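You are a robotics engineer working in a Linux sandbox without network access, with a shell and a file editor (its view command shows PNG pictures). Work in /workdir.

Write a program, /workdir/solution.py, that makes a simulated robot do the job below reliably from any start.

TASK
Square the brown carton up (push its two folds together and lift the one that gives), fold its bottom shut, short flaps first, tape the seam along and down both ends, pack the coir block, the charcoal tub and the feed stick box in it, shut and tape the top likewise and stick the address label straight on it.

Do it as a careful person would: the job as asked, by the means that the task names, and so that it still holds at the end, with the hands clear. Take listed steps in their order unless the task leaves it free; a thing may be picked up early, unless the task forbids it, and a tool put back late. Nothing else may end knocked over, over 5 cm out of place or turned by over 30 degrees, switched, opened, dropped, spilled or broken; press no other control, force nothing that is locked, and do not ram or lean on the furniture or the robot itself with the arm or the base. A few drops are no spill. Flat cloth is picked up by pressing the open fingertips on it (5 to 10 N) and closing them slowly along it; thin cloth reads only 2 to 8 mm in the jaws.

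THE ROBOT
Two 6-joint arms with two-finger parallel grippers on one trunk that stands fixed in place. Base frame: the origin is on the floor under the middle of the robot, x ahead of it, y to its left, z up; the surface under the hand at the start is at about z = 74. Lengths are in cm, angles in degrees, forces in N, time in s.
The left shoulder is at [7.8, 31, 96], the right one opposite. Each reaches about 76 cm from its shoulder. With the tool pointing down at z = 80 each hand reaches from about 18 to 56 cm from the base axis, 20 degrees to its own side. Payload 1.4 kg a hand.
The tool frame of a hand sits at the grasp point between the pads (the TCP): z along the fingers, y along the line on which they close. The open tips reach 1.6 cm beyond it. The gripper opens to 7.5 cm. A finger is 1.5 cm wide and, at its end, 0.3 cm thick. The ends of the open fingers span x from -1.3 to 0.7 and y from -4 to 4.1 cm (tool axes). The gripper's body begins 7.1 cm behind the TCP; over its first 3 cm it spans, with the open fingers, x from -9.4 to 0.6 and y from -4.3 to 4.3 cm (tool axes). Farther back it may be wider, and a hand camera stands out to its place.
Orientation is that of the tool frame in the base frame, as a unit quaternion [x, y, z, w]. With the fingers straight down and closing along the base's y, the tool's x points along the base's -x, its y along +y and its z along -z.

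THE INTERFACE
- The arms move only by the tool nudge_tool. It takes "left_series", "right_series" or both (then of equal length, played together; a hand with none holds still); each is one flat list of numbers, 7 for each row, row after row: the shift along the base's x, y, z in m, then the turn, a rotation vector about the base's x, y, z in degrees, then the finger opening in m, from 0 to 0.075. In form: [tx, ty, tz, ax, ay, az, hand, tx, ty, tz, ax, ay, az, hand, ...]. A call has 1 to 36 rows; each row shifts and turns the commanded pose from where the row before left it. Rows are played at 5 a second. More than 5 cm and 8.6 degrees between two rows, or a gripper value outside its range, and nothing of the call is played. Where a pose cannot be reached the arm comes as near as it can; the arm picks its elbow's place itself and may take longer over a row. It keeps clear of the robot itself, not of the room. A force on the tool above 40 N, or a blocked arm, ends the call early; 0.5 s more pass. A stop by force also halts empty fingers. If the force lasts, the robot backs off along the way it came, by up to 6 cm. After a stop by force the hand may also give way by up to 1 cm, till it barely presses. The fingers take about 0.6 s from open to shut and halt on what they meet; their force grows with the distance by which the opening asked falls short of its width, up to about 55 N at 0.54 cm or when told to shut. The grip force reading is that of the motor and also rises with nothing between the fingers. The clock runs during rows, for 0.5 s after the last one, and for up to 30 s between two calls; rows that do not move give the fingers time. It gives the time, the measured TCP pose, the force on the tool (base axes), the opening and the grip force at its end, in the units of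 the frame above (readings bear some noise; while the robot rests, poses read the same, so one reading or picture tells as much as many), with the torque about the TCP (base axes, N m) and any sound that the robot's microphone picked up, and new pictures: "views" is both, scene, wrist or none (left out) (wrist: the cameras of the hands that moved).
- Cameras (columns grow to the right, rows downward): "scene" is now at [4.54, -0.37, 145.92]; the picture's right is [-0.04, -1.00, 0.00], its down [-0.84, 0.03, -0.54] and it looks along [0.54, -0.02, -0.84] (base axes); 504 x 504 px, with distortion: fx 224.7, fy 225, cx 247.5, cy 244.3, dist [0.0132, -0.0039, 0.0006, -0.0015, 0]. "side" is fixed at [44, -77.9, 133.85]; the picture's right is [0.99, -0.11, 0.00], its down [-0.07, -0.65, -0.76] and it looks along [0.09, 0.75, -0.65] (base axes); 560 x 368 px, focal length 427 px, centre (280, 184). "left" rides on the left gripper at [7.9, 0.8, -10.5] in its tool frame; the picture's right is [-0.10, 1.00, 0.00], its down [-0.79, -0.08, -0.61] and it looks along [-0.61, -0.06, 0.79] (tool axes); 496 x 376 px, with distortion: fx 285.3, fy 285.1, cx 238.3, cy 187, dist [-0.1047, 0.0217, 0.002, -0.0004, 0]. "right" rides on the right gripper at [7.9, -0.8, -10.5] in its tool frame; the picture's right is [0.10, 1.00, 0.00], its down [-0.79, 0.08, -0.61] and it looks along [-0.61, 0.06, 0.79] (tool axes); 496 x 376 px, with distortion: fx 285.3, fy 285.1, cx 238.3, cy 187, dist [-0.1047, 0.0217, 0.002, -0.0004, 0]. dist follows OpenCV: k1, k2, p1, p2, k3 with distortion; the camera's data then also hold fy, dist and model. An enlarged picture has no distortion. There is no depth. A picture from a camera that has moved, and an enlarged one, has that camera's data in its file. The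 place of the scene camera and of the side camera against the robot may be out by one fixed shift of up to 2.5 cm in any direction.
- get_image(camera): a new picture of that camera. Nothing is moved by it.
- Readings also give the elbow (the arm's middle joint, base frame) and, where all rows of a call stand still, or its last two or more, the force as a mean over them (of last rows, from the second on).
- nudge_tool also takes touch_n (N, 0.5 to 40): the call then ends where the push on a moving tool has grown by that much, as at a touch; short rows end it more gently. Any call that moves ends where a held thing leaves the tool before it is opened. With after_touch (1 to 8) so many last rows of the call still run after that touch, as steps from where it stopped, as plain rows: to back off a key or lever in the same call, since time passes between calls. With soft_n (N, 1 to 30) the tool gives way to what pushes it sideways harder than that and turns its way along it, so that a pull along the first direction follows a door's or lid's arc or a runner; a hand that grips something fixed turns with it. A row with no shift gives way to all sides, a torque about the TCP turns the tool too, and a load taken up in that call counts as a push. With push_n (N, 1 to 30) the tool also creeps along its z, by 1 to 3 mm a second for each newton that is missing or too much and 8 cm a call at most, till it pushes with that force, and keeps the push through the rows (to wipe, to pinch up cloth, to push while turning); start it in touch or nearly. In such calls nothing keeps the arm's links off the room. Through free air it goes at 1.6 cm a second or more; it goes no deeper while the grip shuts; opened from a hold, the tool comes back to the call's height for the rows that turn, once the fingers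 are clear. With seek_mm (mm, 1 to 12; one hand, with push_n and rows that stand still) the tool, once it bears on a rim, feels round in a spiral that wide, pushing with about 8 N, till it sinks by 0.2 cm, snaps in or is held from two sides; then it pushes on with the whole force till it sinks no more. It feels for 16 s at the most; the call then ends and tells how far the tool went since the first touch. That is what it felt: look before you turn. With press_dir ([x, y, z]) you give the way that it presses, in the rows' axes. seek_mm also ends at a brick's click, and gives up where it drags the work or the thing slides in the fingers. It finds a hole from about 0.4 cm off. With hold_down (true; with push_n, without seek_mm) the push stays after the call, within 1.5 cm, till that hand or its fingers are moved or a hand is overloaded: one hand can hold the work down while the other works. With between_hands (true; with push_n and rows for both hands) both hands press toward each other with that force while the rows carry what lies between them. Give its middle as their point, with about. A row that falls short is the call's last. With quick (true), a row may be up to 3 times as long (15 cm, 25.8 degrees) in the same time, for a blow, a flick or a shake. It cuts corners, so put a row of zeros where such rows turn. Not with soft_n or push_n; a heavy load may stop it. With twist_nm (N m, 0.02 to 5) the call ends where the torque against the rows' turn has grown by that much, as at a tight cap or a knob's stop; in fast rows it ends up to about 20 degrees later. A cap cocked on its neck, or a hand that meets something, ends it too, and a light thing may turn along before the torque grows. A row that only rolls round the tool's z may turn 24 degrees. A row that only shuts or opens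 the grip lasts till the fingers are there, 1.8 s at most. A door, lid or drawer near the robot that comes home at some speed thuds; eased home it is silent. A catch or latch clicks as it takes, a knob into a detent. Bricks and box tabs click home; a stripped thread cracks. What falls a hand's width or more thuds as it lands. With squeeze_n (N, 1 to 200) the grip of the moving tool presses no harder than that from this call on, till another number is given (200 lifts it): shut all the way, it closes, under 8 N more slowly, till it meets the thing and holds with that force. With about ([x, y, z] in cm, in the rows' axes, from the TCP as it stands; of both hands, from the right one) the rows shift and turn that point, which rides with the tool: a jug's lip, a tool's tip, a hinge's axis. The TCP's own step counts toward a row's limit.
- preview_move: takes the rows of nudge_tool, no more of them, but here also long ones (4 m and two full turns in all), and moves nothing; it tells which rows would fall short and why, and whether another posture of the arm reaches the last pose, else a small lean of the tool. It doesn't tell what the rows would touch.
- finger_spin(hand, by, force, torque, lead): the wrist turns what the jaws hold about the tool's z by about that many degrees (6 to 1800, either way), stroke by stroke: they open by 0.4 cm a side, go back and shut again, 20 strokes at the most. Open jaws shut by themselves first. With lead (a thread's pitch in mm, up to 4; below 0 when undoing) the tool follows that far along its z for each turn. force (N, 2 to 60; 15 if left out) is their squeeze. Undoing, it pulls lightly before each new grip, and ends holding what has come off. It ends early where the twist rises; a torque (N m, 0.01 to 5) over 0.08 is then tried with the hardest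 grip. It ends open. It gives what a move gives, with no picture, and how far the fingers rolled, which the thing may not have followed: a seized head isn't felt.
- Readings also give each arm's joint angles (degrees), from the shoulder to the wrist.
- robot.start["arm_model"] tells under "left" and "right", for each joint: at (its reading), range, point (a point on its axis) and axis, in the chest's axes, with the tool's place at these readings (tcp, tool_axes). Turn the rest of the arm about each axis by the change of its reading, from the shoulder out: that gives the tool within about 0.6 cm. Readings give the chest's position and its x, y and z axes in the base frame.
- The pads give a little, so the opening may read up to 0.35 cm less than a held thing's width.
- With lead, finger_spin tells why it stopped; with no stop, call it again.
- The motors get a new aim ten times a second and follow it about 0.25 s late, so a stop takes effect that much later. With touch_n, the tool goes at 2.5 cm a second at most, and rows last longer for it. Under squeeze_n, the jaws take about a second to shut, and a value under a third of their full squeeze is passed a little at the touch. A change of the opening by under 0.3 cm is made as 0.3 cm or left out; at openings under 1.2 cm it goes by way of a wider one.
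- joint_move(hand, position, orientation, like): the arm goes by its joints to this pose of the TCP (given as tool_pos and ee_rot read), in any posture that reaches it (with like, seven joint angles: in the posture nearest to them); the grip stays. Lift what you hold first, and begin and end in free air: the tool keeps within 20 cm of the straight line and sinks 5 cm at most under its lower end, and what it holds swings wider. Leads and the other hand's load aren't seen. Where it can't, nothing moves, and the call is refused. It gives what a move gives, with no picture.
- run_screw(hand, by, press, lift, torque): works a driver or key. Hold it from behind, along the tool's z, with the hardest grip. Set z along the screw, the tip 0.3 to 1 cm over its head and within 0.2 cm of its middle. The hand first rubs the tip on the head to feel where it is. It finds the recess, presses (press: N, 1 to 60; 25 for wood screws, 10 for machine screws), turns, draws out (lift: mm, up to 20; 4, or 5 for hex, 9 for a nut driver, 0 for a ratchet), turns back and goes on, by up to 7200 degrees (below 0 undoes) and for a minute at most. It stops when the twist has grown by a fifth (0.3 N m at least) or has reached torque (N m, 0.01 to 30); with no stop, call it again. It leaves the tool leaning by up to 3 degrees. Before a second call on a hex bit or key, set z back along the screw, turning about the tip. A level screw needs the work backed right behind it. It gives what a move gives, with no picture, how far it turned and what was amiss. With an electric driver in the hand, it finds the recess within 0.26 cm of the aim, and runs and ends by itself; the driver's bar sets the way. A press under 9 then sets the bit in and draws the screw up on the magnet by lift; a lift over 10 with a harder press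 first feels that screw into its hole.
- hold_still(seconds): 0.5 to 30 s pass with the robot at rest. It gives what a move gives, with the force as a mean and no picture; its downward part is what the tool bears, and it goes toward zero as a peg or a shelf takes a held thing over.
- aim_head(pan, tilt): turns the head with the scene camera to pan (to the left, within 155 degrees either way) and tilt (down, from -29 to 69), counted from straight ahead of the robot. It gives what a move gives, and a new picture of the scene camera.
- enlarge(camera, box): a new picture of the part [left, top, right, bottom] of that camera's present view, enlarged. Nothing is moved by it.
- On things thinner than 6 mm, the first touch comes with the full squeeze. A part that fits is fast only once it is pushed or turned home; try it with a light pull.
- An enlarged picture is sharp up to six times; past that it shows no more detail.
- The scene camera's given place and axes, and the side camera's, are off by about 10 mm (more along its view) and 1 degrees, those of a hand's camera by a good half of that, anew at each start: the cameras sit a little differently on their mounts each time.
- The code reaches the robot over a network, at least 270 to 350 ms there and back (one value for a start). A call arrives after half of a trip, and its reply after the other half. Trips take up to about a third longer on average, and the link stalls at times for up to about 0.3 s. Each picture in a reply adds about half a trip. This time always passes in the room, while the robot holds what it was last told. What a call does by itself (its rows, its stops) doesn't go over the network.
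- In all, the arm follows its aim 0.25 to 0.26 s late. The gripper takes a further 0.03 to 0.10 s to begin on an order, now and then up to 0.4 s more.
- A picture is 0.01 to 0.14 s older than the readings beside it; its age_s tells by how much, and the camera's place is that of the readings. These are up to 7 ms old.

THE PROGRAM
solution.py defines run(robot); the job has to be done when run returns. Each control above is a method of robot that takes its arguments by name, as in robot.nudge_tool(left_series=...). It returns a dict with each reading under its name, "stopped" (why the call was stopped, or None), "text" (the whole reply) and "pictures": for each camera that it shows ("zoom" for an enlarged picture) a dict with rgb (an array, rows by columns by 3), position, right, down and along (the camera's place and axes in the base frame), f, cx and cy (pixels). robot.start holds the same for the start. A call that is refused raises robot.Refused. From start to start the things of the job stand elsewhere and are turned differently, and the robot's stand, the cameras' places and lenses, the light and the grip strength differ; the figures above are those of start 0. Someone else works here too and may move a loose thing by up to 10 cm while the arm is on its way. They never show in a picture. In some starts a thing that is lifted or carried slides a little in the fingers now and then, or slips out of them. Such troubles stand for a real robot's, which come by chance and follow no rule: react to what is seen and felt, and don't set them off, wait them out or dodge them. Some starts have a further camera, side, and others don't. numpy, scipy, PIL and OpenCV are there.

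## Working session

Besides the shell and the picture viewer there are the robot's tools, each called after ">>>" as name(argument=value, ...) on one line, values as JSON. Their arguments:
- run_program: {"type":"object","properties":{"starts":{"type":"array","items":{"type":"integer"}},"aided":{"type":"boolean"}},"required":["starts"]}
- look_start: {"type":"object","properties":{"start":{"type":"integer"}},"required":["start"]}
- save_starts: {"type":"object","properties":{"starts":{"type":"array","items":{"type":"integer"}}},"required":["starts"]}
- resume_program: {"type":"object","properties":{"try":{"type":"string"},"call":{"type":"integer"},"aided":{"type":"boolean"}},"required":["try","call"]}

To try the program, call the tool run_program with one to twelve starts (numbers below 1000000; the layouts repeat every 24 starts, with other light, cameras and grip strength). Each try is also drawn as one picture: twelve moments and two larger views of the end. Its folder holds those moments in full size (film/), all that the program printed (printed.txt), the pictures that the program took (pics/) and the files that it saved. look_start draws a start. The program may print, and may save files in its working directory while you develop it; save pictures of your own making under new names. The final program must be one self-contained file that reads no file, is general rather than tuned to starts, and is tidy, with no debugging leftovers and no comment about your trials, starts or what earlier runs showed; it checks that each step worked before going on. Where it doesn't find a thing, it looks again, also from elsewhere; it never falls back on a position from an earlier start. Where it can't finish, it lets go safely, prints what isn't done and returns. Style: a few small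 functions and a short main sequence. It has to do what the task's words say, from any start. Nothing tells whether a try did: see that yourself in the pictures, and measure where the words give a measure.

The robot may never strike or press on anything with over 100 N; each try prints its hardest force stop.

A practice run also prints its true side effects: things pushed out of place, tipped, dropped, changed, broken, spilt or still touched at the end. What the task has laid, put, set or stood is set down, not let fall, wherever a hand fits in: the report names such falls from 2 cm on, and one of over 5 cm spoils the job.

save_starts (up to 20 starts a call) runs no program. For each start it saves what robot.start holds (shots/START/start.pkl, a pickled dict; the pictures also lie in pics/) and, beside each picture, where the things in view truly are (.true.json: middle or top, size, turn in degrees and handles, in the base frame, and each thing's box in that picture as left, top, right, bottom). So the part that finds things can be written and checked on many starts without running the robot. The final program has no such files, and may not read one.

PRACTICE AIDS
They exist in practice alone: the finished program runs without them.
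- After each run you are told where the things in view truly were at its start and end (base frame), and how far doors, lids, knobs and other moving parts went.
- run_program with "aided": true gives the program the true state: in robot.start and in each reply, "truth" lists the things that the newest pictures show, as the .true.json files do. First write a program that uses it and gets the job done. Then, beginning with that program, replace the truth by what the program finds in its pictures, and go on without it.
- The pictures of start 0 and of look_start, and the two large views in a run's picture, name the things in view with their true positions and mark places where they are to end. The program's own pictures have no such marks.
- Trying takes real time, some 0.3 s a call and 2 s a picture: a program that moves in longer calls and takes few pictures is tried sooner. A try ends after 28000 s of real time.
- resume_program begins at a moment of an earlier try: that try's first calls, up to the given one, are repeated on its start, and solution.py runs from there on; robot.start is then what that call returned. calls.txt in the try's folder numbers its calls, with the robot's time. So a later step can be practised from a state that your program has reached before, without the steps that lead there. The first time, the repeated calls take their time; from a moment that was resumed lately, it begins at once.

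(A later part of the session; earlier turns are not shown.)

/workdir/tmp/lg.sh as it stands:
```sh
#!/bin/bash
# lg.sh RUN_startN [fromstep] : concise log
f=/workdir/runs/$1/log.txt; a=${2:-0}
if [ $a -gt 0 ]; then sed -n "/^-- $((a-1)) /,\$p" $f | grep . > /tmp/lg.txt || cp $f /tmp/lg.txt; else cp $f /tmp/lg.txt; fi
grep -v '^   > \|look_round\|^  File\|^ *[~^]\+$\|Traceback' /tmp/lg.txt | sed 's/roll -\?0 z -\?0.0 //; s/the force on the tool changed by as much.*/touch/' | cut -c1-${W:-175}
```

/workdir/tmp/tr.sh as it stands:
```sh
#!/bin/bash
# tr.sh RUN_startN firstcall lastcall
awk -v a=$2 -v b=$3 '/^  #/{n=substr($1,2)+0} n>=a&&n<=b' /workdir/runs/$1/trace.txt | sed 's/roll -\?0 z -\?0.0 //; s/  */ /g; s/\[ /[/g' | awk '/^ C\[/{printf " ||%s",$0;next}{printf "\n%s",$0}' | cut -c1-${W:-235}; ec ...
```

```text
truly, at the start (base frame, cm): brown carton middle [40.2, -21.0, 74.2], turned -83.0 degrees; coir block middle [35.2, -0.3, 75.8], turned 81.0 degrees; brown carton inside top [35.8, -21.5, 81.8], turned -83.0 degrees; charcoal tub middle [37.1, 10.2, 76.8], turned -89.0 degrees; feed stick box middle [46.3, -1.5, 75.5], turned 116.0 degrees; address label middle [60.4, -0.5, 81.5], turned -102.0 degrees; brown carton left bottom flap middle [31.4, -18.4, 74.8], turned to 0.0 degrees (shut 90.0, open 0.0); brown carton front bottom flap middle [31.4, -22.0, 74.2], turned to 0.0 degrees (shut 90.0, open 0.0); brown carton left wall middle [39.8, -17.5, 74.8], turned to 2.0 degrees (shut 90.0, open 0.0); brown carton back bottom flap middle [33.1, -36.9, 75.1], turned to 0.0 degrees (shut 90.0, open 0.0); brown carton back wall middle [41.9, -35.8, 75.1], turned to 178.0 degrees (shut 90.0, open 0.0); brown carton left top flap middle [48.2, -16.5, 74.8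], turned to 0.0 degrees (shut 90.0, open 0.0); brown carton front top flap middle [49.0, -19.9, 74.2], turned to 0.0 degrees (shut 90.0, open 0.0); brown carton back top flap middle [50.7, -34.8, 75.1], turned to 0.0 degrees (shut 90.0, open 0.0); label feeder middle [62.9, -1.1, 77.7], turned -102.0 degrees; green tape gun middle [50.2, -55.0, 76.9], turned 15.0 degrees
truly, at the end (base frame, cm): brown carton middle [50.1, -20.4, 79.2], turned -60.0 degrees; coir block middle [48.2, -22.9, 76.5], turned -59.0 degrees; brown carton inside top [43.5, -24.3, 74.8], turned -60.0 degrees; charcoal tub middle [42.0, -24.0, 77.1], turned -101.0 degrees; feed stick box middle [45.3, -30.3, 76.2], turned 118.0 degrees; address label middle [45.7, -22.7, 84.5], turned -149.0 degrees; brown carton back wall middle [36.9, -28.3, 79.2], turned to 90.2 degrees (shut 90.0, open 0.0); green tape gun middle [49.6, -55.0, 76.9], turned 26.0 degrees; brown carton back top flap middle [40.2, -26.3, 84.3], turned to 90.2 degrees (shut 90.0, open 0.0); brown carton right top flap middle [47.2, -30.7, 83.9], turned to 90.0 degrees (shut 90.0, open 0.0); brown carton right wall middle [49.1, -34.0, 79.2], turned to 89.8 degrees (shut 90.0, open 0.0); brown carton back bottom flap middle [40.2, -26.3, 74.2], turned to 90.0 degrees (shut 90.0, open 0.0)
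truly, parts that move: brown carton left bottom flap turns from 90 (shut) to 0 (open) degrees: 0 at the start, 0 to 146.3 on the way, 89.7 at the end; brown carton front bottom flap turns from 90 (shut) to 0 (open) degrees: 0 at the start, -3.9 to 90.4 on the way, 90 at the end; brown carton left wall turns from 90 (shut) to 0 (open) degrees: 2 at the start, 2 to 135 on the way, 89.8 at the end; brown carton back bottom flap turns from 90 (shut) to 0 (open) degrees: 0 at the start, -17.7 to 90.3 on the way, 90 at the end; brown carton back wall turns from 90 (shut) to 0 (open) degrees: 178 at the start, 45 to 178 on the way, 90.2 at the end; brown carton left top flap turns from 90 (shut) to 0 (open) degrees: 0 at the start, -34.8 to 147.2 on the way, 90 at the end; brown carton front top flap turns from 90 (shut) to 0 (open) degrees: 0 at the start, -0.7 to 90.3 on the way, 90.3 at the end; brown carton back top flap turns from 90 (shut) to 0 (open) degrees: 0 at the start, -1.3 to 90.3 on the way, 90.2 at the end
step 16 ok troubles 0 real 4694

start 119: the program ran to its end; ended at 2292 s after 672 calls; force stops 0; side effects: none; picture: runs/093_start119/film.png
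truly, at the start (base frame, cm): coir block middle [48.5, -7.2, 75.8], turned 0.0 degrees; brown carton inside top [48.6, -24.4, 81.8], turned -86.0 degrees; charcoal tub middle [40.3, 1.4, 76.8], turned -80.0 degrees; feed stick box middle [53.8, 1.9, 75.5], turned -166.0 degrees; address label middle [66.6, -2.1, 81.5], turned -86.0 degrees; brown carton left bottom flap middle [44.3, -21.2, 74.8], turned to 0.0 degrees (shut 90.0, open 0.0); brown carton front bottom flap middle [44.2, -24.7, 74.2], turned to 0.0 degrees (shut 90.0, open 0.0); brown carton left wall middle [52.8, -20.5, 74.8], turned to 2.0 degrees (shut 90.0, open 0.0); brown carton back bottom flap middle [45.4, -39.7, 75.1], turned to 0.0 degrees (shut 90.0, open 0.0); brown carton back wall middle [54.2, -39.0, 75.1], turned to 178.0 degrees (shut 90.0, open 0.0); brown carton left top flap middle [61.3, -19.9, 74.8], turned to 0.0 degrees (shut 90.0, open 0.0); brown carton front top flap middle [61.9, -23.3, 74.2], turned to 0.0 degrees (shut 90.0, open 0.0); brown carton back top flap middle [63.1, -38.3, 75.1], turned to 0.0 degrees (shut 90.0, open 0.0)
truly, at the end (base frame, cm): brown carton middle [54.3, -19.9, 79.2], turned -59.0 degrees; coir block middle [52.2, -22.0, 76.5], turned 121.0 degrees; brown carton inside top [47.8, -23.8, 74.8], turned -59.0 degrees; charcoal tub middle [46.5, -23.9, 77.1], turned 87.0 degrees; feed stick box middle [49.6, -30.2, 76.2], turned -59.0 degrees; address label middle [49.6, -22.5, 84.8], turned -150.0 degrees; brown carton back wall middle [41.5, -28.3, 79.2], turned to 92.3 degrees (shut 90.0, open 0.0); brown carton back top flap middle [44.8, -26.4, 84.3], turned to 90.2 degrees (shut 90.0, open 0.0); brown carton right top flap middle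 [51.6, -30.5, 83.9], turned to 90.0 degrees (shut 90.0, open 0.0)
truly, parts that move: brown carton left bottom flap turns from 90 (shut) to 0 (open) degrees: 0 at the start, -0.2 to 147 on the way, 89.7 at the end; brown carton front bottom flap turns from 90 (shut) to 0 (open) degrees: 0 at the start, -7.6 to 90.3 on the way, 90 at the end; brown carton left wall turns from 90 (shut) to 0 (open) degrees: 2 at the start, 2 to 135 on the way, 87.7 at the end; brown carton back bottom flap turns from 90 (shut) to 0 (open) degrees: 0 at the start, -17.9 to 90.3 on the way, 90 at the end; brown carton back wall turns from 90 (shut) to 0 (open) degrees: 178 at the start, 45 to 178 on the way, 92.3 at the end; brown carton left top flap turns from 90 (shut) to 0 (open) degrees: 0 at the start, 0 to 147.9 on the way, 90 at the end; brown carton front top flap turns from 90 (shut) to 0 (open) degrees: 0 at the start, -5.1 to 90.3 on the way, 90.3 at the end; brown carton back top flap turns from 90 (shut) to 0 (open) degrees: 0 at the start, -0.9 to 90.3 on the way, 90.2 at the end
step 16 ok troubles 1 real 4905

start 120: the program ran to its end; ended at 2041 s after 617 calls; force stops 0; side effects: none; picture: runs/093_start120/film.png
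truly, at the start (base frame, cm): coir block middle [48.6, 3.6, 75.8], turned 7.0 degrees; brown carton inside top [40.8, -13.5, 81.8], turned -93.0 degrees; charcoal tub middle [68.4, -2.0, 76.8], turned -6.0 degrees; feed stick box middle [50.8, 15.9, 75.5], turned -97.0 degrees; address label middle [62.9, 12.0, 81.5], turned -83.0 degrees; brown carton front bottom flap middle [36.3, -13.2, 74.2], turned to 0.0 degrees (shut 90.0, open 0.0); brown carton left bottom flap middle [36.9, -9.7, 74.8], turned to 0.0 degrees (shut 90.0, open 0.0); brown carton back bottom flap middle [35.5, -28.2, 75.1], turned to 0.0 degrees (shut 90.0, open 0.0); brown carton left wall middle [45.4, -10.2, 74.8], turned to 2.0 degrees (shut 90.0, open 0.0); brown carton back wall middle [44.4, -28.7, 75.1], turned to 178.0 degrees (shut 90.0, open 0.0); brown carton right bottom flap middle [35.7, -31.7, 74.4], turned to -0.0 degrees (shut 90.0, open 0.0); brown carton right wall middle [44.1, -32.2, 74.4], turned to 2.0 degrees (shut 90.0, open 0.0); brown carton left top flap middle [53.9, -10.7, 74.8], turned to 0.0 degrees (shut 90.0, open 0.0); brown carton front top flap middle [54.1, -14.2, 74.2], turned to 0.0 degrees (shut 90.0, open 0.0); brown carton back top flap middle [53.2, -29.2, 75.1], turned to 0.0 degrees (shut 90.0, open 0.0); brown carton right top flap middle [52.6, -32.7, 74.4], turned to -0.0 degrees (shut 90.0, open 0.0)
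truly, at the end (base frame, cm): brown carton middle [50.3, -18.5, 79.2], turned -62.0 degrees; coir block middle [48.3, -20.7, 76.5], turned 117.0 degrees; brown carton inside top [43.5, -22.0, 74.8], turned -62.0 degrees; charcoal tub middle [42.4, -21.8, 77.1], turned 84.0 degrees; feed stick box middle [45.4, -28.8, 76.2], turned -62.0 degrees; address label middle [46.4, -20.6, 84.5], turned -152.0 degrees; green tape gun middle [46.2, -49.2, 76.9], turned 4.0 degrees; brown carton back wall middle [37.0, -26.2, 79.2], turned to 92.6 degrees (shut 90.0, open 0.0); brown carton back top flap middle [40.4, -24.4, 84.3], turned to 90.2 degrees (shut 90.0, open 0.0); brown carton right top flap middle [46.9, -28.9, 83.9], turned to 90.0 degrees (shut 90.0, open 0.0); brown carton right wall middle [48.8, -32.2, 79.2], turned to 87.4 degrees (shut 90.0, open 0.0)
truly, parts that move: brown carton front bottom flap turns from 90 (shut) to 0 (open) degrees: 0 at the start, -3.6 to 90.4 on the way, 90 at the end; brown carton left bottom flap turns from 90 (shut) to 0 (open) degrees: 0 at the start, 0 to 148.4 on the way, 89.7 at the end; brown carton back bottom flap turns from 90 (shut) to 0 (open) degrees: 0 at the start, -17 to 90.3 on the way, 90 at the end; brown carton left wall turns from 90 (shut) to 0 (open) degrees: 2 at the start, 2 to 135 on the way, 87.4 at the end; brown carton back wall turns from 90 (shut) to 0 (open) degrees: 178 at the start, 45 to 178 on the way, 92.6 at the end; brown carton right bottom flap turns from 90 (shut) to 0 (open) degrees: -0 at the start, -1 to 150.4 on the way, 89.7 at the end; brown carton right wall turns from 90 (shut) to 0 (open) degrees: 2 at the start, 2 to 135 on the way, 87.4 at the end; brown carton left top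 flap turns from 90 (shut) to 0 (open) degrees: 0 at the start, 0 to 148.6 on the way, 90.1 at the end
step 16 ok troubles 0 real 4423

start 121: the program ran to its end; ended at 2072 s after 612 calls; force stops 0; side effects: none; picture: runs/093_start121/film.png
truly, at the start (base frame, cm): brown carton middle [43.0, -14.5, 74.2], turned -90.0 degrees; coir block middle [34.0, 3.0, 75.8], turned -2.0 degrees; brown carton inside top [38.5, -14.5, 81.8], turned -90.0 degrees; charcoal tub middle [35.0, 15.2, 76.8], turned -20.0 degrees; feed stick box middle [45.6, 13.3, 75.5], turned 180.0 degrees; address label middle [54.5, 7.0, 81.5], turned -90.0 degrees; brown carton left bottom flap middle [34.5, -11.0, 74.8], turned to 0.0 degrees (shut 90.0, open 0.0); brown carton front bottom flap middle [34.1, -14.5, 74.2], turned to 0.0 degrees (shut 90.0, open 0.0); brown carton left wall middle [43.0, -11.0, 74.8], turned to 2.0 degrees (shut 90.0, open 0.0); brown carton back bottom flap middle [34.1, -29.5, 75.1], turned to 0.0 degrees (shut 90.0, open 0.0); brown carton back wall middle [43.0, -29.5, 75.1], turned to 178.0 degrees (shut 90.0, open 0.0); brown carton right bottom flap middle [34.5, -33.0, 74.4], turned to -0.0 degrees (shut 90.0, open 0.0); brown carton left top flap middle [51.5, -11.0, 74.8], turned to 0.0 degrees (shut 90.0, open 0.0); brown carton front top flap middle [51.9, -14.5, 74.2], turned to 0.0 degrees (shut 90.0, open 0.0); brown carton right wall middle [43.0, -33.0, 74.4], turned to 2.0 degrees (shut 90.0, open 0.0); label feeder middle [57.1, 7.0, 77.7], turned -90.0 degrees
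truly, at the end (base frame, cm): brown carton middle [49.2, -19.0, 79.2], turned -57.0 degrees; coir block middle [47.0, -21.3, 76.5], turned -60.0 degrees; brown carton inside top [42.8, -23.2, 74.8], turned -57.0 degrees; charcoal tub middle [41.2, -23.4, 77.1], turned 107.0 degrees; feed stick box middle [44.9, -29.8, 76.2], turned 125.0 degrees; address label middle [45.1, -21.6, 84.5], turned -147.0 degrees; green tape gun middle [44.0, -50.5, 76.9], turned 3.0 degrees; brown carton back wall middle [36.5, -27.6, 79.2], turned to 91.3 degrees (shut 90.0, open 0.0); brown carton back top flap middle [39.7, -25.5, 84.3], turned to 90.2 degrees (shut 90.0, open 0.0); brown carton right top flap middle [46.8, -29.5, 83.9], turned to 90.0 degrees (shut 90.0, open 0.0); brown carton right wall middle [48.9, -32.7, 79.2], turned to 88.7 degrees (shut 90.0, open 0.0)
truly, parts that move: brown carton left bottom flap turns from 90 (shut) to 0 (open) degrees: 0 at the start, 0 to 143.4 on the way, 89.7 at the end; brown carton front bottom flap turns from 90 (shut) to 0 (open) degrees: 0 at the start, -2.2 to 90.3 on the way, 90 at the end; brown carton left wall turns from 90 (shut) to 0 (open) degrees: 2 at the start, 2 to 135 on the way, 88.7 at the end; brown carton back bottom flap turns from 90 (shut) to 0 (open) degrees: 0 at the start, -18.3 to 90.4 on the way, 90 at the end; brown carton back wall turns from 90 (shut) to 0 (open) degrees: 178 at the start, 45 to 178 on the way, 91.3 at the end; brown carton right bottom flap turns from 90 (shut) to 0 (open) degrees: -0 at the start, -0.8 to 151.3 on the way, 89.7 at the end; brown carton left top flap turns from 90 (shut) to 0 (open) degrees: 0 at the start, 0 to 145.6 on the way, 90 at the end; brown carton front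 top flap turns from 90 (shut) to 0 (open) degrees: 0 at the start, -0.7 to 90.4 on the way, 90.3 at the end
step 16 ok troubles 0 real 4501

start 122: the program ran to its end; ended at 2255 s after 708 calls; force stops 0; side effects: none; picture: runs/093_start122/film.png
truly, at the start (base frame, cm): brown carton middle [37.1, -8.8, 74.2], turned -92.0 degrees; coir block middle [41.0, 13.5, 75.8], turned -56.0 degrees; brown carton inside top [32.6, -8.7, 81.8], turned -92.0 degrees; charcoal tub middle [29.3, 18.8, 76.8], turned 56.0 degrees; feed stick box middle [41.8, 24.5, 75.5], turned 168.0 degrees; address label middle [57.8, 14.6, 81.5], turned -83.0 degrees; brown carton left bottom flap middle [28.8, -5.0, 74.8], turned to 0.0 degrees (shut 90.0, open 0.0); brown carton front bottom flap middle [28.2, -8.5, 74.2], turned to 0.0 degrees (shut 90.0, open 0.0); brown carton left wall middle [37.2, -5.3, 74.8], turned to 2.0 degrees (shut 90.0, open 0.0); brown carton back bottom flap middle [27.6, -23.4, 75.1], turned to 0.0 degrees (shut 90.0, open 0.0); brown carton back wall middle [36.5, -23.8, 75.1], turned to 178.0 degrees (shut 90.0, open 0.0); brown carton left top flap middle [45.7, -5.7, 74.8], turned to 0.0 degrees (shut 90.0, open 0.0); brown carton front top flap middle [46.0, -9.2, 74.2], turned to 0.0 degrees (shut 90.0, open 0.0); brown carton back top flap middle [45.3, -24.2, 75.1], turned to 0.0 degrees (shut 90.0, open 0.0)
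truly, at the end (base frame, cm): brown carton middle [50.1, -15.7, 79.2], turned -59.0 degrees; coir block middle [47.7, -17.3, 76.5], turned -60.0 degrees; brown carton inside top [43.5, -19.6, 74.8], turned -59.0 degrees; feed stick box middle [45.5, -26.4, 76.2], turned -59.0 degrees; address label middle [45.4, -18.7, 84.5], turned -149.0 degrees; green tape gun middle [46.2, -42.9, 76.9], turned 12.0 degrees; brown carton back wall middle [37.3, -24.2, 79.2], turned to 92.6 degrees (shut 90.0, open 0.0)
truly, parts that move: brown carton left bottom flap turns from 90 (shut) to 0 (open) degrees: 0 at the start, 0 to 147.2 on the way, 89.7 at the end; brown carton front bottom flap turns from 90 (shut) to 0 (open) degrees: 0 at the start, -4.5 to 90.3 on the way, 90 at the end; brown carton left wall turns from 90 (shut) to 0 (open) degrees: 2 at the start, 2 to 135 on the way, 87.4 at the end; brown carton back bottom flap turns from 90 (shut) to 0 (open) degrees: 0 at the start, -16.8 to 90.4 on the way, 90 at the end; brown carton back wall turns from 90 (shut) to 0 (open) degrees: 178 at the start, 45 to 178 on the way, 92.6 at the end; brown carton left top flap turns from 90 (shut) to 0 (open) degrees: 0 at the start, -1.5 to 148.3 on the way, 90 at the end; brown carton front top flap turns from 90 (shut) to 0 (open) degrees: 0 at the start, -0.2 to 90.3 on the way, 90.3 at the end; brown carton back top flap turns from 90 (shut) to 0 (open) degrees: 0 at the start, -1.9 to 90.3 on the way, 90.2 at the end
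step 16 ok troubles 2 real 4851

start 123: the program ran to its end; ended at 2072 s after 645 calls; force stops 1, the hardest at 46 N; side effects: none; picture: runs/093_start123/film.png
truly, at the start (base frame, cm): brown carton middle [46.3, -4.6, 74.2], turned -86.0 degrees; coir block middle [38.5, 15.3, 75.8], turned -4.0 degrees; brown carton inside top [41.8, -4.9, 81.8], turned -86.0 degrees; charcoal tub middle [47.3, 23.6, 76.8], turned 163.0 degrees; feed stick box middle [48.1, 13.1, 75.5], turned 86.0 degrees; address label middle [57.6, 18.4, 81.5], turned -99.0 degrees; brown carton left bottom flap middle [37.6, -1.6, 74.8], turned to 0.0 degrees (shut 90.0, open 0.0); brown carton front bottom flap middle [37.4, -5.2, 74.2], turned to 0.0 degrees (shut 90.0, open 0.0); brown carton back bottom flap middle [38.3, -20.1, 75.1], turned to 0.0 degrees (shut 90.0, open 0.0); label feeder middle [60.1, 18.0, 77.7], turned -99.0 degrees; brown carton left wall middle [46.1, -1.1, 74.8], turned to 2.0 degrees (shut 90.0, open 0.0); brown carton right bottom flap middle [38.9, -23.6, 74.4], turned to -0.0 degrees (shut 90.0, open 0.0); brown carton back wall middle [47.2, -19.6, 75.1], turned to 178.0 degrees (shut 90.0, open 0.0); brown carton left top flap middle [54.5, -0.6, 74.8], turned to 0.0 degrees (shut 90.0, open 0.0); brown carton right wall middle [47.4, -23.1, 74.4], turned to 2.0 degrees (shut 90.0, open 0.0); brown carton front top flap middle [55.2, -4.1, 74.2], turned to 0.0 degrees (shut 90.0, open 0.0)
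truly, at the end (base frame, cm): brown carton middle [50.3, -16.3, 79.2], turned -60.0 degrees; coir block middle [48.2, -18.2, 76.5], turned -61.0 degrees; brown carton inside top [43.7, -20.1, 74.8], turned -60.0 degrees; charcoal tub middle [42.4, -20.0, 77.1], turned -92.0 degrees; feed stick box middle [45.5, -26.6, 76.2], turned -60.0 degrees; address label middle [46.6, -18.2, 84.5], turned -151.0 degrees; brown carton back wall middle [37.3, -24.4, 79.2], turned to 92.6 degrees (shut 90.0, open 0.0); brown carton back top flap middle [40.6, -22.5, 84.3], turned to 90.2 degrees (shut 90.0, open 0.0); brown carton right top flap middle [47.3, -26.8, 83.9], turned to 90.0 degrees (shut 90.0, open 0.0); brown carton right wall middle [49.3, -30.1, 79.2], turned to 87.4 degrees (shut 90.0, open 0.0); green tape gun middle [51.6, -37.7, 76.9], turned 13.0 degrees
truly, parts that move: brown carton left bottom flap turns from 90 (shut) to 0 (open) degrees: 0 at the start, 0 to 145 on the way, 89.7 at the end; brown carton front bottom flap turns from 90 (shut) to 0 (open) degrees: 0 at the start, -5 to 90.4 on the way, 90 at the end; brown carton back bottom flap turns from 90 (shut) to 0 (open) degrees: 0 at the start, -16 to 90.4 on the way, 90 at the end; brown carton left wall turns from 90 (shut) to 0 (open) degrees: 2 at the start, 2 to 135 on the way, 87.4 at the end; brown carton right bottom flap turns from 90 (shut) to 0 (open) degrees: -0 at the start, -1.8 to 150.6 on the way, 89.7 at the end; brown carton back wall turns from 90 (shut) to 0 (open) degrees: 178 at the start, 45 to 178 on the way, 92.6 at the end; brown carton left top flap turns from 90 (shut) to 0 (open) degrees: 0 at the start, -0.1 to 149.6 on the way, 90.6 at the end; brown carton right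 wall turns from 90 (shut) to 0 (open) degrees: 2 at the start, 2 to 135 on the way, 87.4 at the end
step 16 ok troubles 2 real 4478

start 124: the program ran to its end; ended at 2088 s after 604 calls; force stops 0; side effects: none; picture: runs/093_start124/film.png
truly, at the start (base frame, cm): coir block middle [42.1, -0.2, 75.8], turned -4.0 degrees; brown carton inside top [41.0, -17.6, 81.8], turned -92.0 degrees; charcoal tub middle [29.0, 8.7, 76.8], turned -108.0 degrees; feed stick box middle [37.6, 9.6, 75.5], turned 100.0 degrees; address label middle [55.8, 4.0, 81.5], turned -116.0 degrees; brown carton front bottom flap middle [36.6, -17.5, 74.2], turned to 0.0 degrees (shut 90.0, open 0.0); brown carton left bottom flap middle [37.1, -14.0, 74.8], turned to 0.0 degrees (shut 90.0, open 0.0); brown carton back bottom flap middle [36.1, -32.5, 75.1], turned to 0.0 degrees (shut 90.0, open 0.0); brown carton left wall middle [45.6, -14.3, 74.8], turned to 2.0 degrees (shut 90.0, open 0.0); brown carton back wall middle [45.0, -32.8, 75.1], turned to 178.0 degrees (shut 90.0, open 0.0); brown carton right bottom flap middle [36.4, -36.0, 74.4], turned to -0.0 degrees (shut 90.0, open 0.0); brown carton right wall middle [44.9, -36.3, 74.4], turned to 2.0 degrees (shut 90.0, open 0.0); brown carton left top flap middle [54.0, -14.5, 74.8], turned to 0.0 degrees (shut 90.0, open 0.0); brown carton front top flap middle [54.3, -18.0, 74.2], turned to 0.0 degrees (shut 90.0, open 0.0); brown carton back top flap middle [53.9, -33.0, 75.1], turned to 0.0 degrees (shut 90.0, open 0.0); brown carton right top flap middle [53.4, -36.5, 74.4], turned to -0.0 degrees (shut 90.0, open 0.0)
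truly, at the end (base frame, cm): brown carton middle [50.1, -20.7, 79.2], turned -60.0 degrees; coir block middle [48.6, -23.5, 76.4], turned -60.0 degrees; brown carton inside top [43.5, -24.6, 74.8], turned -60.0 degrees; charcoal tub middle [42.1, -24.4, 77.1], turned -130.0 degrees; feed stick box middle [45.7, -31.0, 76.2], turned -62.0 degrees; address label middle [45.8, -22.8, 84.5], turned -149.0 degrees; green tape gun middle [44.3, -53.3, 76.9], turned -15.0 degrees; brown carton back wall middle [36.9, -28.5, 79.2], turned to 90.3 degrees (shut 90.0, open 0.0); brown carton back top flap middle [40.2, -26.6, 84.3], turned to 90.2 degrees (shut 90.0, open 0.0); brown carton right top flap middle [47.2, -30.9, 83.9], turned to 90.0 degrees (shut 90.0, open 0.0); brown carton right wall middle [49.2, -34.2, 79.2], turned to 89.7 degrees (shut 90.0, open 0.0); brown carton back bottom flap middle [40.2, -26.6, 74.2], turned to 90.0 degrees (shut 90.0, open 0.0); brown carton right bottom flap middle [47.2, -30.9, 74.5], turned to 89.7 degrees (shut 90.0, open 0.0); brown carton front top flap middle [46.8, -22.6, 84.3], turned to 90.3 degrees (shut 90.0, open 0.0); brown carton left top flap middle [39.8, -18.2, 83.9], turned to 90.0 degrees (shut 90.0, open 0.0)
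truly, parts that move: brown carton front bottom flap turns from 90 (shut) to 0 (open) degrees: 0 at the start, -2.8 to 90.3 on the way, 90 at the end; brown carton left bottom flap turns from 90 (shut) to 0 (open) degrees: 0 at the start, 0 to 147.9 on the way, 89.7 at the end; brown carton back bottom flap turns from 90 (shut) to 0 (open) degrees: 0 at the start, -18.2 to 90.3 on the way, 90 at the end; brown carton left wall turns from 90 (shut) to 0 (open) degrees: 2 at the start, 2 to 135 on the way, 89.7 at the end; brown carton back wall turns from 90 (shut) to 0 (open) degrees: 178 at the start, 45 to 178 on the way, 90.3 at the end; brown carton right bottom flap turns from 90 (shut) to 0 (open) degrees: -0 at the start, -0.9 to 149.2 on the way, 89.7 at the end; brown carton right wall turns from 90 (shut) to 0 (open) degrees: 2 at the start, 2 to 135 on the way, 89.7 at the end; brown carton left top flap turns from 90 (shut) to 0 (open) degrees: 0 at the start, 0 to 146.5 on the way, 90 at the end
step 16 ok troubles 0 real 4525

start 125: the program ran to its end; ended at 2042 s after 625 calls; force stops 0; side effects: none; picture: runs/093_start125/film.png
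truly, at the start (base frame, cm): brown carton middle [37.6, -7.4, 74.2], turned -67.0 degrees; coir block middle [28.6, 10.7, 75.8], turned 1.0 degrees; brown carton inside top [33.5, -9.2, 81.8], turned -67.0 degrees; charcoal tub middle [39.5, 10.3, 76.8], turned 107.0 degrees; feed stick box middle [33.9, 21.9, 75.5], turned -14.0 degrees; address label middle [52.9, 14.2, 81.5], turned -91.0 degrees; brown carton front bottom flap middle [29.5, -10.9, 74.2], turned to 0.0 degrees (shut 90.0, open 0.0); brown carton left bottom flap middle [28.5, -7.6, 74.8], turned to 0.0 degrees (shut 90.0, open 0.0); brown carton back bottom flap middle [35.4, -24.7, 75.1], turned to 0.0 degrees (shut 90.0, open 0.0); brown carton left wall middle [36.2, -4.2, 74.8], turned to 2.0 degrees (shut 90.0, open 0.0); brown carton back wall middle [43.6, -21.2, 75.1], turned to 178.0 degrees (shut 90.0, open 0.0); brown carton left top flap middle [44.0, -0.8, 74.8], turned to 0.0 degrees (shut 90.0, open 0.0); brown carton front top flap middle [45.8, -3.9, 74.2], turned to 0.0 degrees (shut 90.0, open 0.0); label feeder middle [55.5, 14.2, 77.7], turned -91.0 degrees; brown carton back top flap middle [51.7, -17.6, 75.1], turned to 0.0 degrees (shut 90.0, open 0.0); green tape gun middle [40.5, -41.7, 76.9], turned -9.0 degrees
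truly, at the end (base frame, cm): brown carton middle [50.0, -16.4, 79.2], turned -59.0 degrees; coir block middle [47.5, -18.2, 76.5], turned -62.0 degrees; brown carton inside top [43.4, -20.3, 74.8], turned -59.0 degrees; charcoal tub middle [41.5, -20.3, 77.3], turned -116.0 degrees; feed stick box middle [44.8, -26.8, 76.2], turned 119.0 degrees; address label middle [46.2, -18.8, 84.5], turned -149.0 degrees; green tape gun middle [39.7, -42.0, 76.9], turned -10.0 degrees; brown carton back wall middle [37.1, -24.8, 79.2], turned to 92.5 degrees (shut 90.0, open 0.0); brown carton back top flap middle [40.4, -22.8, 84.3], turned to 90.2 degrees (shut 90.0, open 0.0); brown carton right top flap middle [47.2, -27.0, 83.9], turned to 90.0 degrees (shut 90.0, open 0.0); brown carton right wall middle [49.3, -30.2, 79.2], turned to 87.5 degrees (shut 90.0, open 0.0)
truly, parts that move: brown carton front bottom flap turns from 90 (shut) to 0 (open) degrees: 0 at the start, -3.1 to 90.3 on the way, 90 at the end; brown carton left bottom flap turns from 90 (shut) to 0 (open) degrees: 0 at the start, 0 to 148.7 on the way, 89.7 at the end; brown carton back bottom flap turns from 90 (shut) to 0 (open) degrees: 0 at the start, -20.2 to 90.3 on the way, 90 at the end; brown carton left wall turns from 90 (shut) to 0 (open) degrees: 2 at the start, 2 to 135 on the way, 87.5 at the end; brown carton back wall turns from 90 (shut) to 0 (open) degrees: 178 at the start, 45 to 178 on the way, 92.5 at the end; brown carton left top flap turns from 90 (shut) to 0 (open) degrees: 0 at the start, -0.2 to 148 on the way, 90 at the end; brown carton front top flap turns from 90 (shut) to 0 (open) degrees: 0 at the start, -0.4 to 90.3 on the way, 90.3 at the end; brown carton back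 top flap turns from 90 (shut) to 0 (open) degrees: 0 at the start, -2 to 90.3 on the way, 90.2 at the end
step 16 ok troubles 0 real 4500

start 126: the program ran to its end; ended at 2055 s after 616 calls; force stops 0; side effects: none; picture: runs/093_start126/film.png
truly, at the start (base frame, cm): brown carton middle [43.0, -13.6, 74.2], turned -87.0 degrees; coir block middle [29.7, 1.2, 75.8], turned 12.0 degrees; brown carton inside top [38.5, -13.8, 81.8], turned -87.0 degrees; charcoal tub middle [24.5, 14.3, 76.8], turned 129.0 degrees; feed stick box middle [34.6, 10.5, 75.5], turned 18.0 degrees; address label middle [51.5, 8.1, 81.5], turned -104.0 degrees; brown carton back bottom flap middle [34.8, -28.9, 75.1], turned to 0.0 degrees (shut 90.0, open 0.0); brown carton front bottom flap middle [34.1, -13.9, 74.2], turned to 0.0 degrees (shut 90.0, open 0.0); brown carton left bottom flap middle [34.4, -10.4, 74.8], turned to 0.0 degrees (shut 90.0, open 0.0); brown carton back wall middle [43.7, -28.5, 75.1], turned to 178.0 degrees (shut 90.0, open 0.0); brown carton right bottom flap middle [35.3, -32.4, 74.4], turned to -0.0 degrees (shut 90.0, open 0.0); brown carton left wall middle [42.8, -10.0, 74.8], turned to 2.0 degrees (shut 90.0, open 0.0); brown carton right wall middle [43.8, -32.1, 74.4], turned to 2.0 degrees (shut 90.0, open 0.0); brown carton back top flap middle [52.5, -28.1, 75.1], turned to 0.0 degrees (shut 90.0, open 0.0); brown carton front top flap middle [51.9, -13.2, 74.2], turned to 0.0 degrees (shut 90.0, open 0.0); brown carton left top flap middle [51.3, -9.7, 74.8], turned to 0.0 degrees (shut 90.0, open 0.0)
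truly, at the end (base frame, cm): brown carton middle [49.8, -15.7, 79.2], turned -59.0 degrees; coir block middle [47.6, -17.7, 76.5], turned -60.0 degrees; brown carton inside top [43.2, -19.6, 74.8], turned -59.0 degrees; charcoal tub middle [41.8, -19.6, 77.1], turned 118.0 degrees; feed stick box middle [45.4, -26.3, 76.2], turned -60.0 degrees; address label middle [46.0, -18.0, 84.5], turned -148.0 degrees; green tape gun middle [38.0, -51.5, 76.9], turned 19.0 degrees; brown carton back wall middle [36.9, -24.1, 79.2], turned to 92.5 degrees (shut 90.0, open 0.0)
truly, parts that move: brown carton back bottom flap turns from 90 (shut) to 0 (open) degrees: 0 at the start, -19.9 to 90.3 on the way, 90 at the end; brown carton front bottom flap turns from 90 (shut) to 0 (open) degrees: 0 at the start, -1.5 to 90.3 on the way, 90 at the end; brown carton left bottom flap turns from 90 (shut) to 0 (open) degrees: 0 at the start, -0.5 to 148.3 on the way, 89.7 at the end; brown carton back wall turns from 90 (shut) to 0 (open) degrees: 178 at the start, 45 to 178 on the way, 92.5 at the end; brown carton right bottom flap turns from 90 (shut) to 0 (open) degrees: -0 at the start, -0 to 151.8 on the way, 89.7 at the end; brown carton left wall turns from 90 (shut) to 0 (open) degrees: 2 at the start, 2 to 135 on the way, 87.5 at the end; brown carton right wall turns from 90 (shut) to 0 (open) degrees: 2 at the start, 2 to 135 on the way, 87.5 at the end; brown carton back top flap turns from 90 (shut) to 0 (open) degrees: 0 at the start, -2.7 to 90.3 on the way, 90.2 at the end
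step 16 ok troubles 0 real 4511
```

```bash
cd /workdir; grep -H Trouble runs/093_*/log.txt | cut -c1-200; tmp/lg.sh 093_start117 3 | cut -c1-200 | head -50
```

```text
runs/093_start115/log.txt:Trouble: the coir block was not under the hand.
runs/093_start116/log.txt:Trouble: the coir block was not under the hand.
runs/093_start117/log.txt:Trouble: a short flap stands too high.
runs/093_start117/log.txt:Trouble: a short flap stands too high.
runs/093_start117/log.txt:Trouble: found no free way for the right hand.
runs/093_start117/log.txt:Trouble: the carton was not under the hands.
runs/093_start117/log.txt:Trouble: the carton was not under the hands.
runs/093_start117/log.txt:Trouble: found no free way for the right hand.
runs/093_start117/log.txt:Trouble: found no way to fold a flap.
runs/093_start117/log.txt:Trouble: the carton is not to be seen.
runs/093_start117/log.txt:Trouble: the carton is not to be seen.
runs/093_start119/log.txt:Trouble: a short flap stands too high.
runs/093_start122/log.txt:Trouble: a move was stopped in row 9 (right hand): the held thing left the tool.
runs/093_start122/log.txt:Trouble: a move was stopped in row 5 (right hand): the held thing left the tool.
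runs/093_start123/log.txt:Trouble: a move was stopped in row 18 (left hand): the force on the tool passed its limit at 46 N (the readings are from after the stop).
runs/093_start123/log.txt:Trouble: the feed stick box was not under the hand.
-- 2 square the carton up done, call 127, t 392, real 716
    saw C[ 48.9 -18.1  23.7  90. ] ang 81 bb=2 fb=-4 lb=12 q0.64 SEARCHED no truth
-- 3 stand it bottom up done, call 142, t 428, real 873
    saw C[ 50.5 -18.2  16.4  90. ] ang 89 fb=-3 lb=12 rb=23 q0.64 SEARCHED no truth
    saw C[ 48.5 -19.8  29.8  90. ] ang 80 fb=-5 lb=14 rb=24 q0.69 SEARCHED no truth
    JAM [array([ 1.,  1., 10.]), array([-4., -2., 14.])]
    saw C[ 53.5 -24.7  41.8  90. ] ang 86 lb=21 rb=31 q0.66 SEARCHED no truth
Trouble: a short flap stands too high.
    saw C[ 53.6 -24.7  41.7  90. ] ang 88 bb=-2 lb=20 rb=31 q0.63 SEARCHED no truth
    saw C[ 47.  -18.7  30.5  90. ] ang 82 fb=2 lb=2 rb=33 q0.87  no truth
    saw C[33.4 21.8  0.6 90. ] ang 50 fb=7 lb=-20 rb=32 q0.82 SEARCHED err [  5.8  67.6 -13.7  20. ] ang -38 fb 7/1 lb -20/1 rb 32/36
Trouble: a short flap stands too high.
    saw C[33.5 27.6 -0.  90. ] ang 49 fb=6 lb=-20 rb=-9 q0.62 SEARCHED err [  5.8  73.3 -14.4  19.9] ang -39 fb 6/1 lb -20/1 rb -9/36
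Trouble: found no free way for the right hand.
    saw C[33.5 25.7  0.7 90. ] ang 48 fb=4 lb=-24 rb=-5 q0.65 SEARCHED err [  5.9  71.4 -13.1  20.3] ang -40 fb 4/1 lb -24/1 rb -5/36
    confirm failed no truth
Trouble: the carton was not under the hands.
    saw C[33.5 25.8  1.  90. ] ang 49 fb=6 lb=-23 rb=-2 q0.65 SEARCHED err [ 8.2 73.8 15.9 28.6] ang -41 fb 6/1 lb -23/1 rb -2/36
    confirm failed no truth
Trouble: the carton was not under the hands.
    saw C[33.5 25.9  0.6 90. ] ang 49 fb=5 lb=-19 rb=-4 q0.65 SEARCHED err [ 8.2 74.  13.8 28.6] ang -38 fb 5/1 lb -19/1 rb -4/36
Trouble: found no free way for the right hand.
    saw C[33.5 26.1  0.3 90. ] ang 50 fb=6 lb=-23 rb=-4 q0.66 SEARCHED err [ 8.2 74.4 13.1 28.5] ang -37 fb 6/1 lb -23/1 rb -4/36
    saw C[ 24.  -45.3  -9.2  90. ] ang 9 fb=34 lb=94 rb=16 q0.96  err [-1.3  3.   3.1 28.3] ang -76 fb 34/1 lb 94/1 rb 16/37
   no fold a flap right 55 -2 10 1 [-0.48 -2.73 -3.63 -2.09 -0.45 -0.91 -1.26 -1.16  4.42  2.17 -2.7  -2.07  2.89  3.84]
   no fold a flap right 45 -2 10 1 [ 2.73  0.42 -1.15 -3.88 -1.35 -0.5  -1.22 -1.16  4.42  2.17 -2.7  -2.07  2.56  3.42]
Trouble: found no way to fold a flap.
Trouble: the carton is not to be seen.
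Trouble: the carton is not to be seen.
    elif not attempt(job,globals()[step.__name__],*args): raise Failed('gave up')
sol.Failed: gave up
```

```bash
cd /workdir; tmp/lg.sh 093_start117 0 | head -24; W=220 tmp/tr.sh 093_start117 127 200 | cut -c1-250
```

```text
    locate:1102  coir b P(43.5,-5.7,74.0;178) err [-0.5  1.3] 0
    locate:1102  feed s P(55.2,-4.9,74.0;75) err [-0.8  1.5] -1
    locate:1102  charco P(37.9,5.6,74.0;-9) err [-0.5  1.2] 0
    locate:1102  tape g P(54.0,-56.9,74.0;3) err [-0.7  3.3] -1
    locate:1102  addres P(63.4,-1.5,81.5;0) err [-1.1  1.5] 0
    locate:1102  coir b P(44.0,-7.5,74.0;-4) err [ 0.  -0.5] -2
    locate:1102  feed s P(56.1,-6.8,74.0;75) err [ 0.1 -0.4] -1
    locate:1102  charco P(38.4,3.8,74.0;-7) err [-0.  -0.6] 0
    locate:1102  tape g P(54.9,-60.3,74.0;3) err [ 0.2 -0.1] -1
    locate:1102  addres P(64.3,-3.5,81.5;1) err [-0.2 -0.5] 1
-- 0 find the things done, call 50, t 137, real 289
    locate:1102  tape g P(54.9,-60.3,74.0;3) err [ 0.2 -0.1] -1
    confirm:1144  tape g P(54.9,-60.6,74.0;4) err [ 0.2 -0.4] 0
    locate:1102  tape g P(40.3,-63.2,74.0;35) err [ 0.3 -0.2] 1
-- 1 lay the tape gun ready done, call 62, t 178, real 352
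    again P(53.5,-24.9,74.0;1) P(53.3,-24.9,74.0;-0)
    again P(51.8,-25.2,74.0;-4) P(51.7,-24.9,74.0;-4)
    again P(52.1,-25.2,74.0;-5) P(51.9,-25.1,74.0;-6)
    again P(52.1,-25.2,74.0;-5) P(51.9,-25.1,74.0;-6)
    saw C[ 51.8 -31.5  -6.1   0. ] ang 30  q0.94  err [ 0.3 -0.3  0.  -0.1] ang -1 
    saw C[ 52.6 -31.5  -6.    0. ] ang 88  q0.92  err [ 0.2 -0.3  0.1  0.1] ang +0 
-- 2 square the carton up done, call 127, t 392, real 716
    saw C[ 48.9 -18.1  23.7  90. ] ang 81 bb=2 fb=-4 lb=12 q0.64 SEARCHED no truth
-- 3 stand it bottom up done, call 142, t 428, real 873

 #128 t402 stand_up:1618 trav. L tip[37.9 -24.8 89.6] lag[-0.1 0.2 -0.1] F[-0. 0. 2.] w4.95 || C[52.3 -31.2 -5.9 -0. ] roll 0 z 0.1 ang 87 
 #129 t404 stand_up:1619 _mv2. L tip[42.9 -28. 89. ] lag[-0.1 0.1 -0. ] F[-2. 2. 2.] w4.95 || C[52.3 -31.2 -5.9 -0. ] roll 0 z 0.1 ang 87 
 #131 t408 stand_up:1621 _mv2. L tip[43.5 -28.4 92.1] lag[-0.1 -0.2 0.7] F[0. -0. -1.] w0.27 || C[52.1 -31.3 -6.3 3.8] roll 0 z -0.4 ang 85 bb=-18
 #132 t409 stand_up:1622 pinc. L tip[43.6 -28.3 92.2] lag[-0. -0.2 0.8] F[1. -3. -0.] w0.27 || C[52.1 -31.2 -6.1 4.2] roll -0 z 0.1 ang 85 bb=-18 ft=3
 #133 t412 stand_up:1623 _mv2. L tip[43.1 -18.5 101.6] lag[-0.2 0.1 -0.5] F[3. -5. 1.] w0.27 || C[40.5 -21.6 27.9 66. ] roll 1 z -0.0 ang 86 bb=-8
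 #134 t419 stand_up:1624 _mv2. L tip[54.6 -14.3 99.3] lag[0.9 -1.2 2.9] F[3. -2. 11.] w0.27 || C[47.2 -18.4 27.1 100.2] roll 1 z 3.0 ang 77 bb=7 bt=5
 #135 t420 stand_up:1625 set_. L tip[54.9 -14. 99.1] lag[1.3 -0.9 2.7] F[3. 0. 8.] w2.98 || C[47.6 -18.2 27.3 102.9] roll 1 z 3.1 ang 77 bt=3
 #136 t422 stand_up:1626 _mv2. L tip[52.4 -10.8 101.5] lag[-0.1 -0. -0.4] F[1. -0. -2.] w2.98 || C[47.6 -17. 28. 88.2] roll 8 z -0.1 ang 78 
 #138 t428 see_carton:1355 park. L tip[24.1 41.5 97.2] lag[0.1 0.1 -0.2] F[3. 1. 1.] w2.98
 saw C[48.9 -18.1 23.7 90. ] ang 81 bb=2 fb=-4 lb=12 q0.64 SEARCHED no truth
-- 3 stand it bottom up done, call 142, t 428, real 873
 > fold a flap right 45 4 20 1 room 1.9 0s
 #143 t459 crease:1729 trav. R tip[48.2 -29.6 100.4] lag[-0.2 -0. 0.3] F[-0. 1. 3.] w2.99 || C[47.6 -17. 27.9 88.2] roll 8 z -0.1 ang 78 
 #145 t462 crease:1731 _mv2. R tip[49.7 -29.1 96. ] lag[-0.1 0.1 0.2] F[0. -1. 0.] w2.99 || C[47.6 -17. 27.9 88.2] roll 8 z -0.1 ang 78 
 #146 t464 crease:1732 pinc. R tip[49.7 -29. 96.1] lag[-0.1 0.1 0.3] F[-0. 0. 3.] w0.26 || C[47.8 -17.2 28. 88.1] roll 8 z -0.1 ang 77 rb=8 bt=2
 #147 t468 crease:1733 _mv2. R tip[49.1 -26.1 94.8] lag[0. 0.1 0.3] F[-1. -0. 3.] w0.27 || C[49.4 -17.1 20.7 89.2] roll 8 z -0.1 ang 85 bb=-3 rb=52 bt=2
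 #148 t470 crease:1734 _mv2. R tip[49.5 -27.7 95.7] lag[0.1 -0.2 0.3] F[-1. 1. 1.] w0.26 || C[49.4 -17.3 20.7 88.9] roll 9 z -0.1 ang 84 bb=-2 rb=33
 #149 t472 crease:1735 set_. R tip[49.5 -27.7 95.7] lag[0.1 -0.2 0.2] F[-1. 0. 0.] w1.97 || C[49.4 -17.1 20.7 89.1] roll 8 z -0.1 ang 84 rb=25
 #150 t473 crease:1736 _mv2. R tip[47.5 -26.3 99.3] lag[0.1 -0.1 -0. ] F[3. 1. -1.] w1.96 || C[49.3 -17. 20.3 89.1] roll 8 z -0.1 ang 84 rb=25
 #152 t481 see_carton:1355 park. R tip[19.4 -58.2 98.2] lag[0.1 -0.1 0.1] F[-2. 3. -2.] w1.96
 saw C[50.5 -18.2 16.4 90. ] ang 89 fb=-3 lb=12 rb=23 q0.64 SEARCHED no truth
 > clamp the carton (array([0. , -1. , -0.3]), array([1., 0., 0.])) room 3.0 0s
 > clamp the carton (array([0.8, 0.5, -0.2]), array([-0.5, 0.7, -0.5])) room 2.3 0s
 #157 t512 walk:1655 trav. L tip[46.6 -4.7 87.4] lag[-0. 0.1 -0.3] F[1. 0. 0.] w0.00 || C[49.3 -17. 20.3 89.1] roll 8 z -0.1 ang 84 
 #158 t519 walk:1655 trav. R tip[54.4 -31.7 87.9] lag[-0.1 -0.1 0.2] F[-0. -0. 1.] w0.00 || C[49.3 -17. 20.2 89.1] roll 8 z -0.1 ang 84 rb=25
 #160 t522 walk:1657 clam. L tip[47.2 -7.2 87.6] lag[-0.1 0. -0.1] F[-3. 2. 2.] w0.00 R tip[53.6 -29.3 87.7] lag[-0.2 -0. -0. ] F[2. -1. -2.] w0.00 || C[49.6 -17.9 20.5 89. ] roll 8 z -0.1 ang 84 rb=25
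 #161 t524 walk:1658 clam. L tip[47.1 -7.4 87.6] lag[0.1 0.5 -0.8] F[-3. 6. 0.] w0.00 R tip[53.7 -28.9 87.7] lag[0.8 -1. -0.1] F[2. -5. -2.] w0.00 || C[49.6 -17.9 21.2 88.6] roll 8 z -0.1 ang 80 bb=-2 rb=25
 #162 t527 walk:1659 clam. L tip[44. -8.5 87.7] lag[0.1 0.4 -0.9] F[-4. 8. 2.] w0.00 R tip[53.5 -28.9 87.7] lag[1. -0.8 -0.2] F[-2. -2. 2.] w0.00 || C[47.9 -18.6 29.4 88.3] roll 8 z -0.1 ang 78 bb=-3 rb=25
 #163 t529 walk:1660 clam. L tip[42.3 -9. 87.8] lag[0.1 0.5 -0.9] F[0. 3. -1.] w0.00 R tip[53.2 -28.8 87.6] lag[0.8 -0.8 -0.3] F[2. -4. 2.] w0.00 || C[47. -18.8 32.9 88.1] roll 8 z -0.1 ang 77 bb=-3 rb=24
 #164 t530 walk:1661 clam. L tip[42.3 -8.8 87.6] lag[-0.1 0. -0.1] F[1. 1. 1.] w0.00 R tip[53.2 -29.3 87.6] lag[0.1 -0.1 -0.1] F[3. -1. -1.] w0.00 || C[47. -18.7 33. 88.1] roll 8 z -0.1 ang 77 bb=-3 rb=24
 #165 t532 walk:1662 clam. L tip[41. -6.7 87.3] lag[-0.2 0. -0.4] F[1. -1. -2.] w0.00 R tip[54.2 -31.4 87.8] lag[-0.1 -0. 0.1] F[-3. 3. 2.] w0.00 || C[47. -18.7 33. 88.1] roll 8 z -0.1 ang 77 bb=-3 rb=24
 #167 t541 see_carton:1355 park. L tip[28.9 41.2 94.3] lag[-0.1 0. -0.2] F[-3. -2. -1.] w0.00 || C[47. -18.7 32.9 88.1] roll 8 z -0.1 ang 77 bb=-3 rb=24
 #168 t543 see_carton:1355 park. L tip[24. 41.4 97.3] lag[-0.1 0. -0.1] F[2. 3. 1.] w0.00 || C[47. -18.7 32.9 88.1] roll 8 z -0.1 ang 77 bb=-3 rb=24
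 #169 t548 see_carton:1355 park. R tip[19.3 -58.1 98.2] lag[0.1 0. 0.1] F[0. -0. -0.] w0.00
 saw C[48.5 -19.8 29.8 90. ] ang 80 fb=-5 lb=14 rb=24 q0.69 SEARCHED no truth
 > push a flap in (array([0.3, 0.8, -0.5]), array([-0.3, -0.4, -0.9])) 6 3 room 1.5 9s
 > push a flap in (array([0.5, -0.4, -0.8]), array([-0.7, 0.4, -0.6])) 6 3 room 1.6 1s
 #174 t581 push_flaps:1765 trav. L tip[44.9 -7.8 97.1] lag[-0.3 -0. -0.3] F[-4. 6. -3.] w0.00 || C[47. -18.7 32.9 88.1] roll 8 z -0.1 ang 77 bb=-3 rb=24
 #175 t588 push_flaps:1765 trav. R tip[56.5 -28.9 97.7] lag[-0.4 -0. 0.3] F[-2. 0. -0.] w0.00 || C[47. -18.7 33. 88. ] roll 8 z -0.1 ang 77 bb=-3 rb=24
 #177 t595 push_flaps:1769 _mv2. L tip[49. -14.7 91.7] lag[1.4 -0.6 1.8] F[1. 1. 10.] w0.00 R tip[55.8 -22.4 91.7] lag[1.2 0.1 1.8] F[-4. -2. 14.] w0.00 || C[52.8 -25.4 43.8 89.5] roll 4 z -0.1 ang 82 bb=-9 fb=12 rb=58 l
 JAM [array([1., 1., 10.]), array([-4., -2., 14.])]
 #181 t599 push_flaps:1770 _mv2. L tip[46.3 -11. 96.4] lag[-0.1 0.2 -0.4] F[3. -3. 1.] w0.00 R tip[55.8 -25.6 96.8] lag[0.1 -0.1 -0. ] F[-7. 2. -2.] w0.00 || C[52.7 -24. 42.5 89.5] roll 7 z -0.0 ang 86 rb=33 lt=-18
 #183 t606 see_carton:1355 park. L tip[24.1 41.4 97.3] lag[0. 0.1 -0.1] F[2. 1. -0.] w0.00 || C[52.7 -24. 42.6 89.6] roll 7 z -0.0 ang 86 rb=33
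 #184 t614 see_carton:1355 park. R tip[19.3 -58.1 98.1] lag[0.1 -0. -0. ] F[-3. 4. -2.] w0.00
 saw C[53.5 -24.7 41.8 90. ] ang 86 lb=21 rb=31 q0.66 SEARCHED no truth
Trouble: a short flap stands too high.
 #189 t637 back_off:2419 let_. L tip[24. 41.4 97.3] lag[-0. 0. -0.1] F[0. 0. 0.] w1.50
 #190 t638 withdraw:878 _mv2. L tip[24. 41.6 100.1] lag[-0.1 0.1 -0.2] F[-1. -0. -1.] w1.50
 #191 t639 withdraw:878 _mv2. L tip[23.9 41.7 99.9] lag[-0.1 0.1 -0.2] F[3. 1. 2.] w1.50
 #192 t641 back_off:2419 let_. R tip[19.3 -58.1 98. ] lag[0.1 -0. -0.1] F[0. -1. 1.] w1.50
 #193 t642 withdraw:878 _mv2. R tip[19.4 -58.1 99.4] lag[0.1 -0.1 -0.2] F[-2. 3. -2.] w1.50
 #194 t643 withdraw:878 _mv2. R tip[19.5 -58.1 99.3] lag[0.1 -0. -0.1] F[1. -3. 1.] w1.50
 saw C[53.6 -24.7 41.7 90. ] ang 88 bb=-2 lb=20 rb=31 q0.63 SEARCHED no truth
 > clamp the carton (array([0. , -1. , -0.3]), array([1., 0., 0.])) room 3.2 0s
 > clamp the carton (array([0.9, 0.3, -0.3]), array([0.1, 0.6, 0.8])) room 0.6 0s
 #200 t675 walk:1655 trav. L tip[45.9 -12.5 87.4] lag[-0. 0.2 -0.2] F[-1. -0. 2.] w0.00 || C[52.7 -24. 42.5 89.6] roll 7 z -0.1 ang 86 rb=33 lt=-18
```

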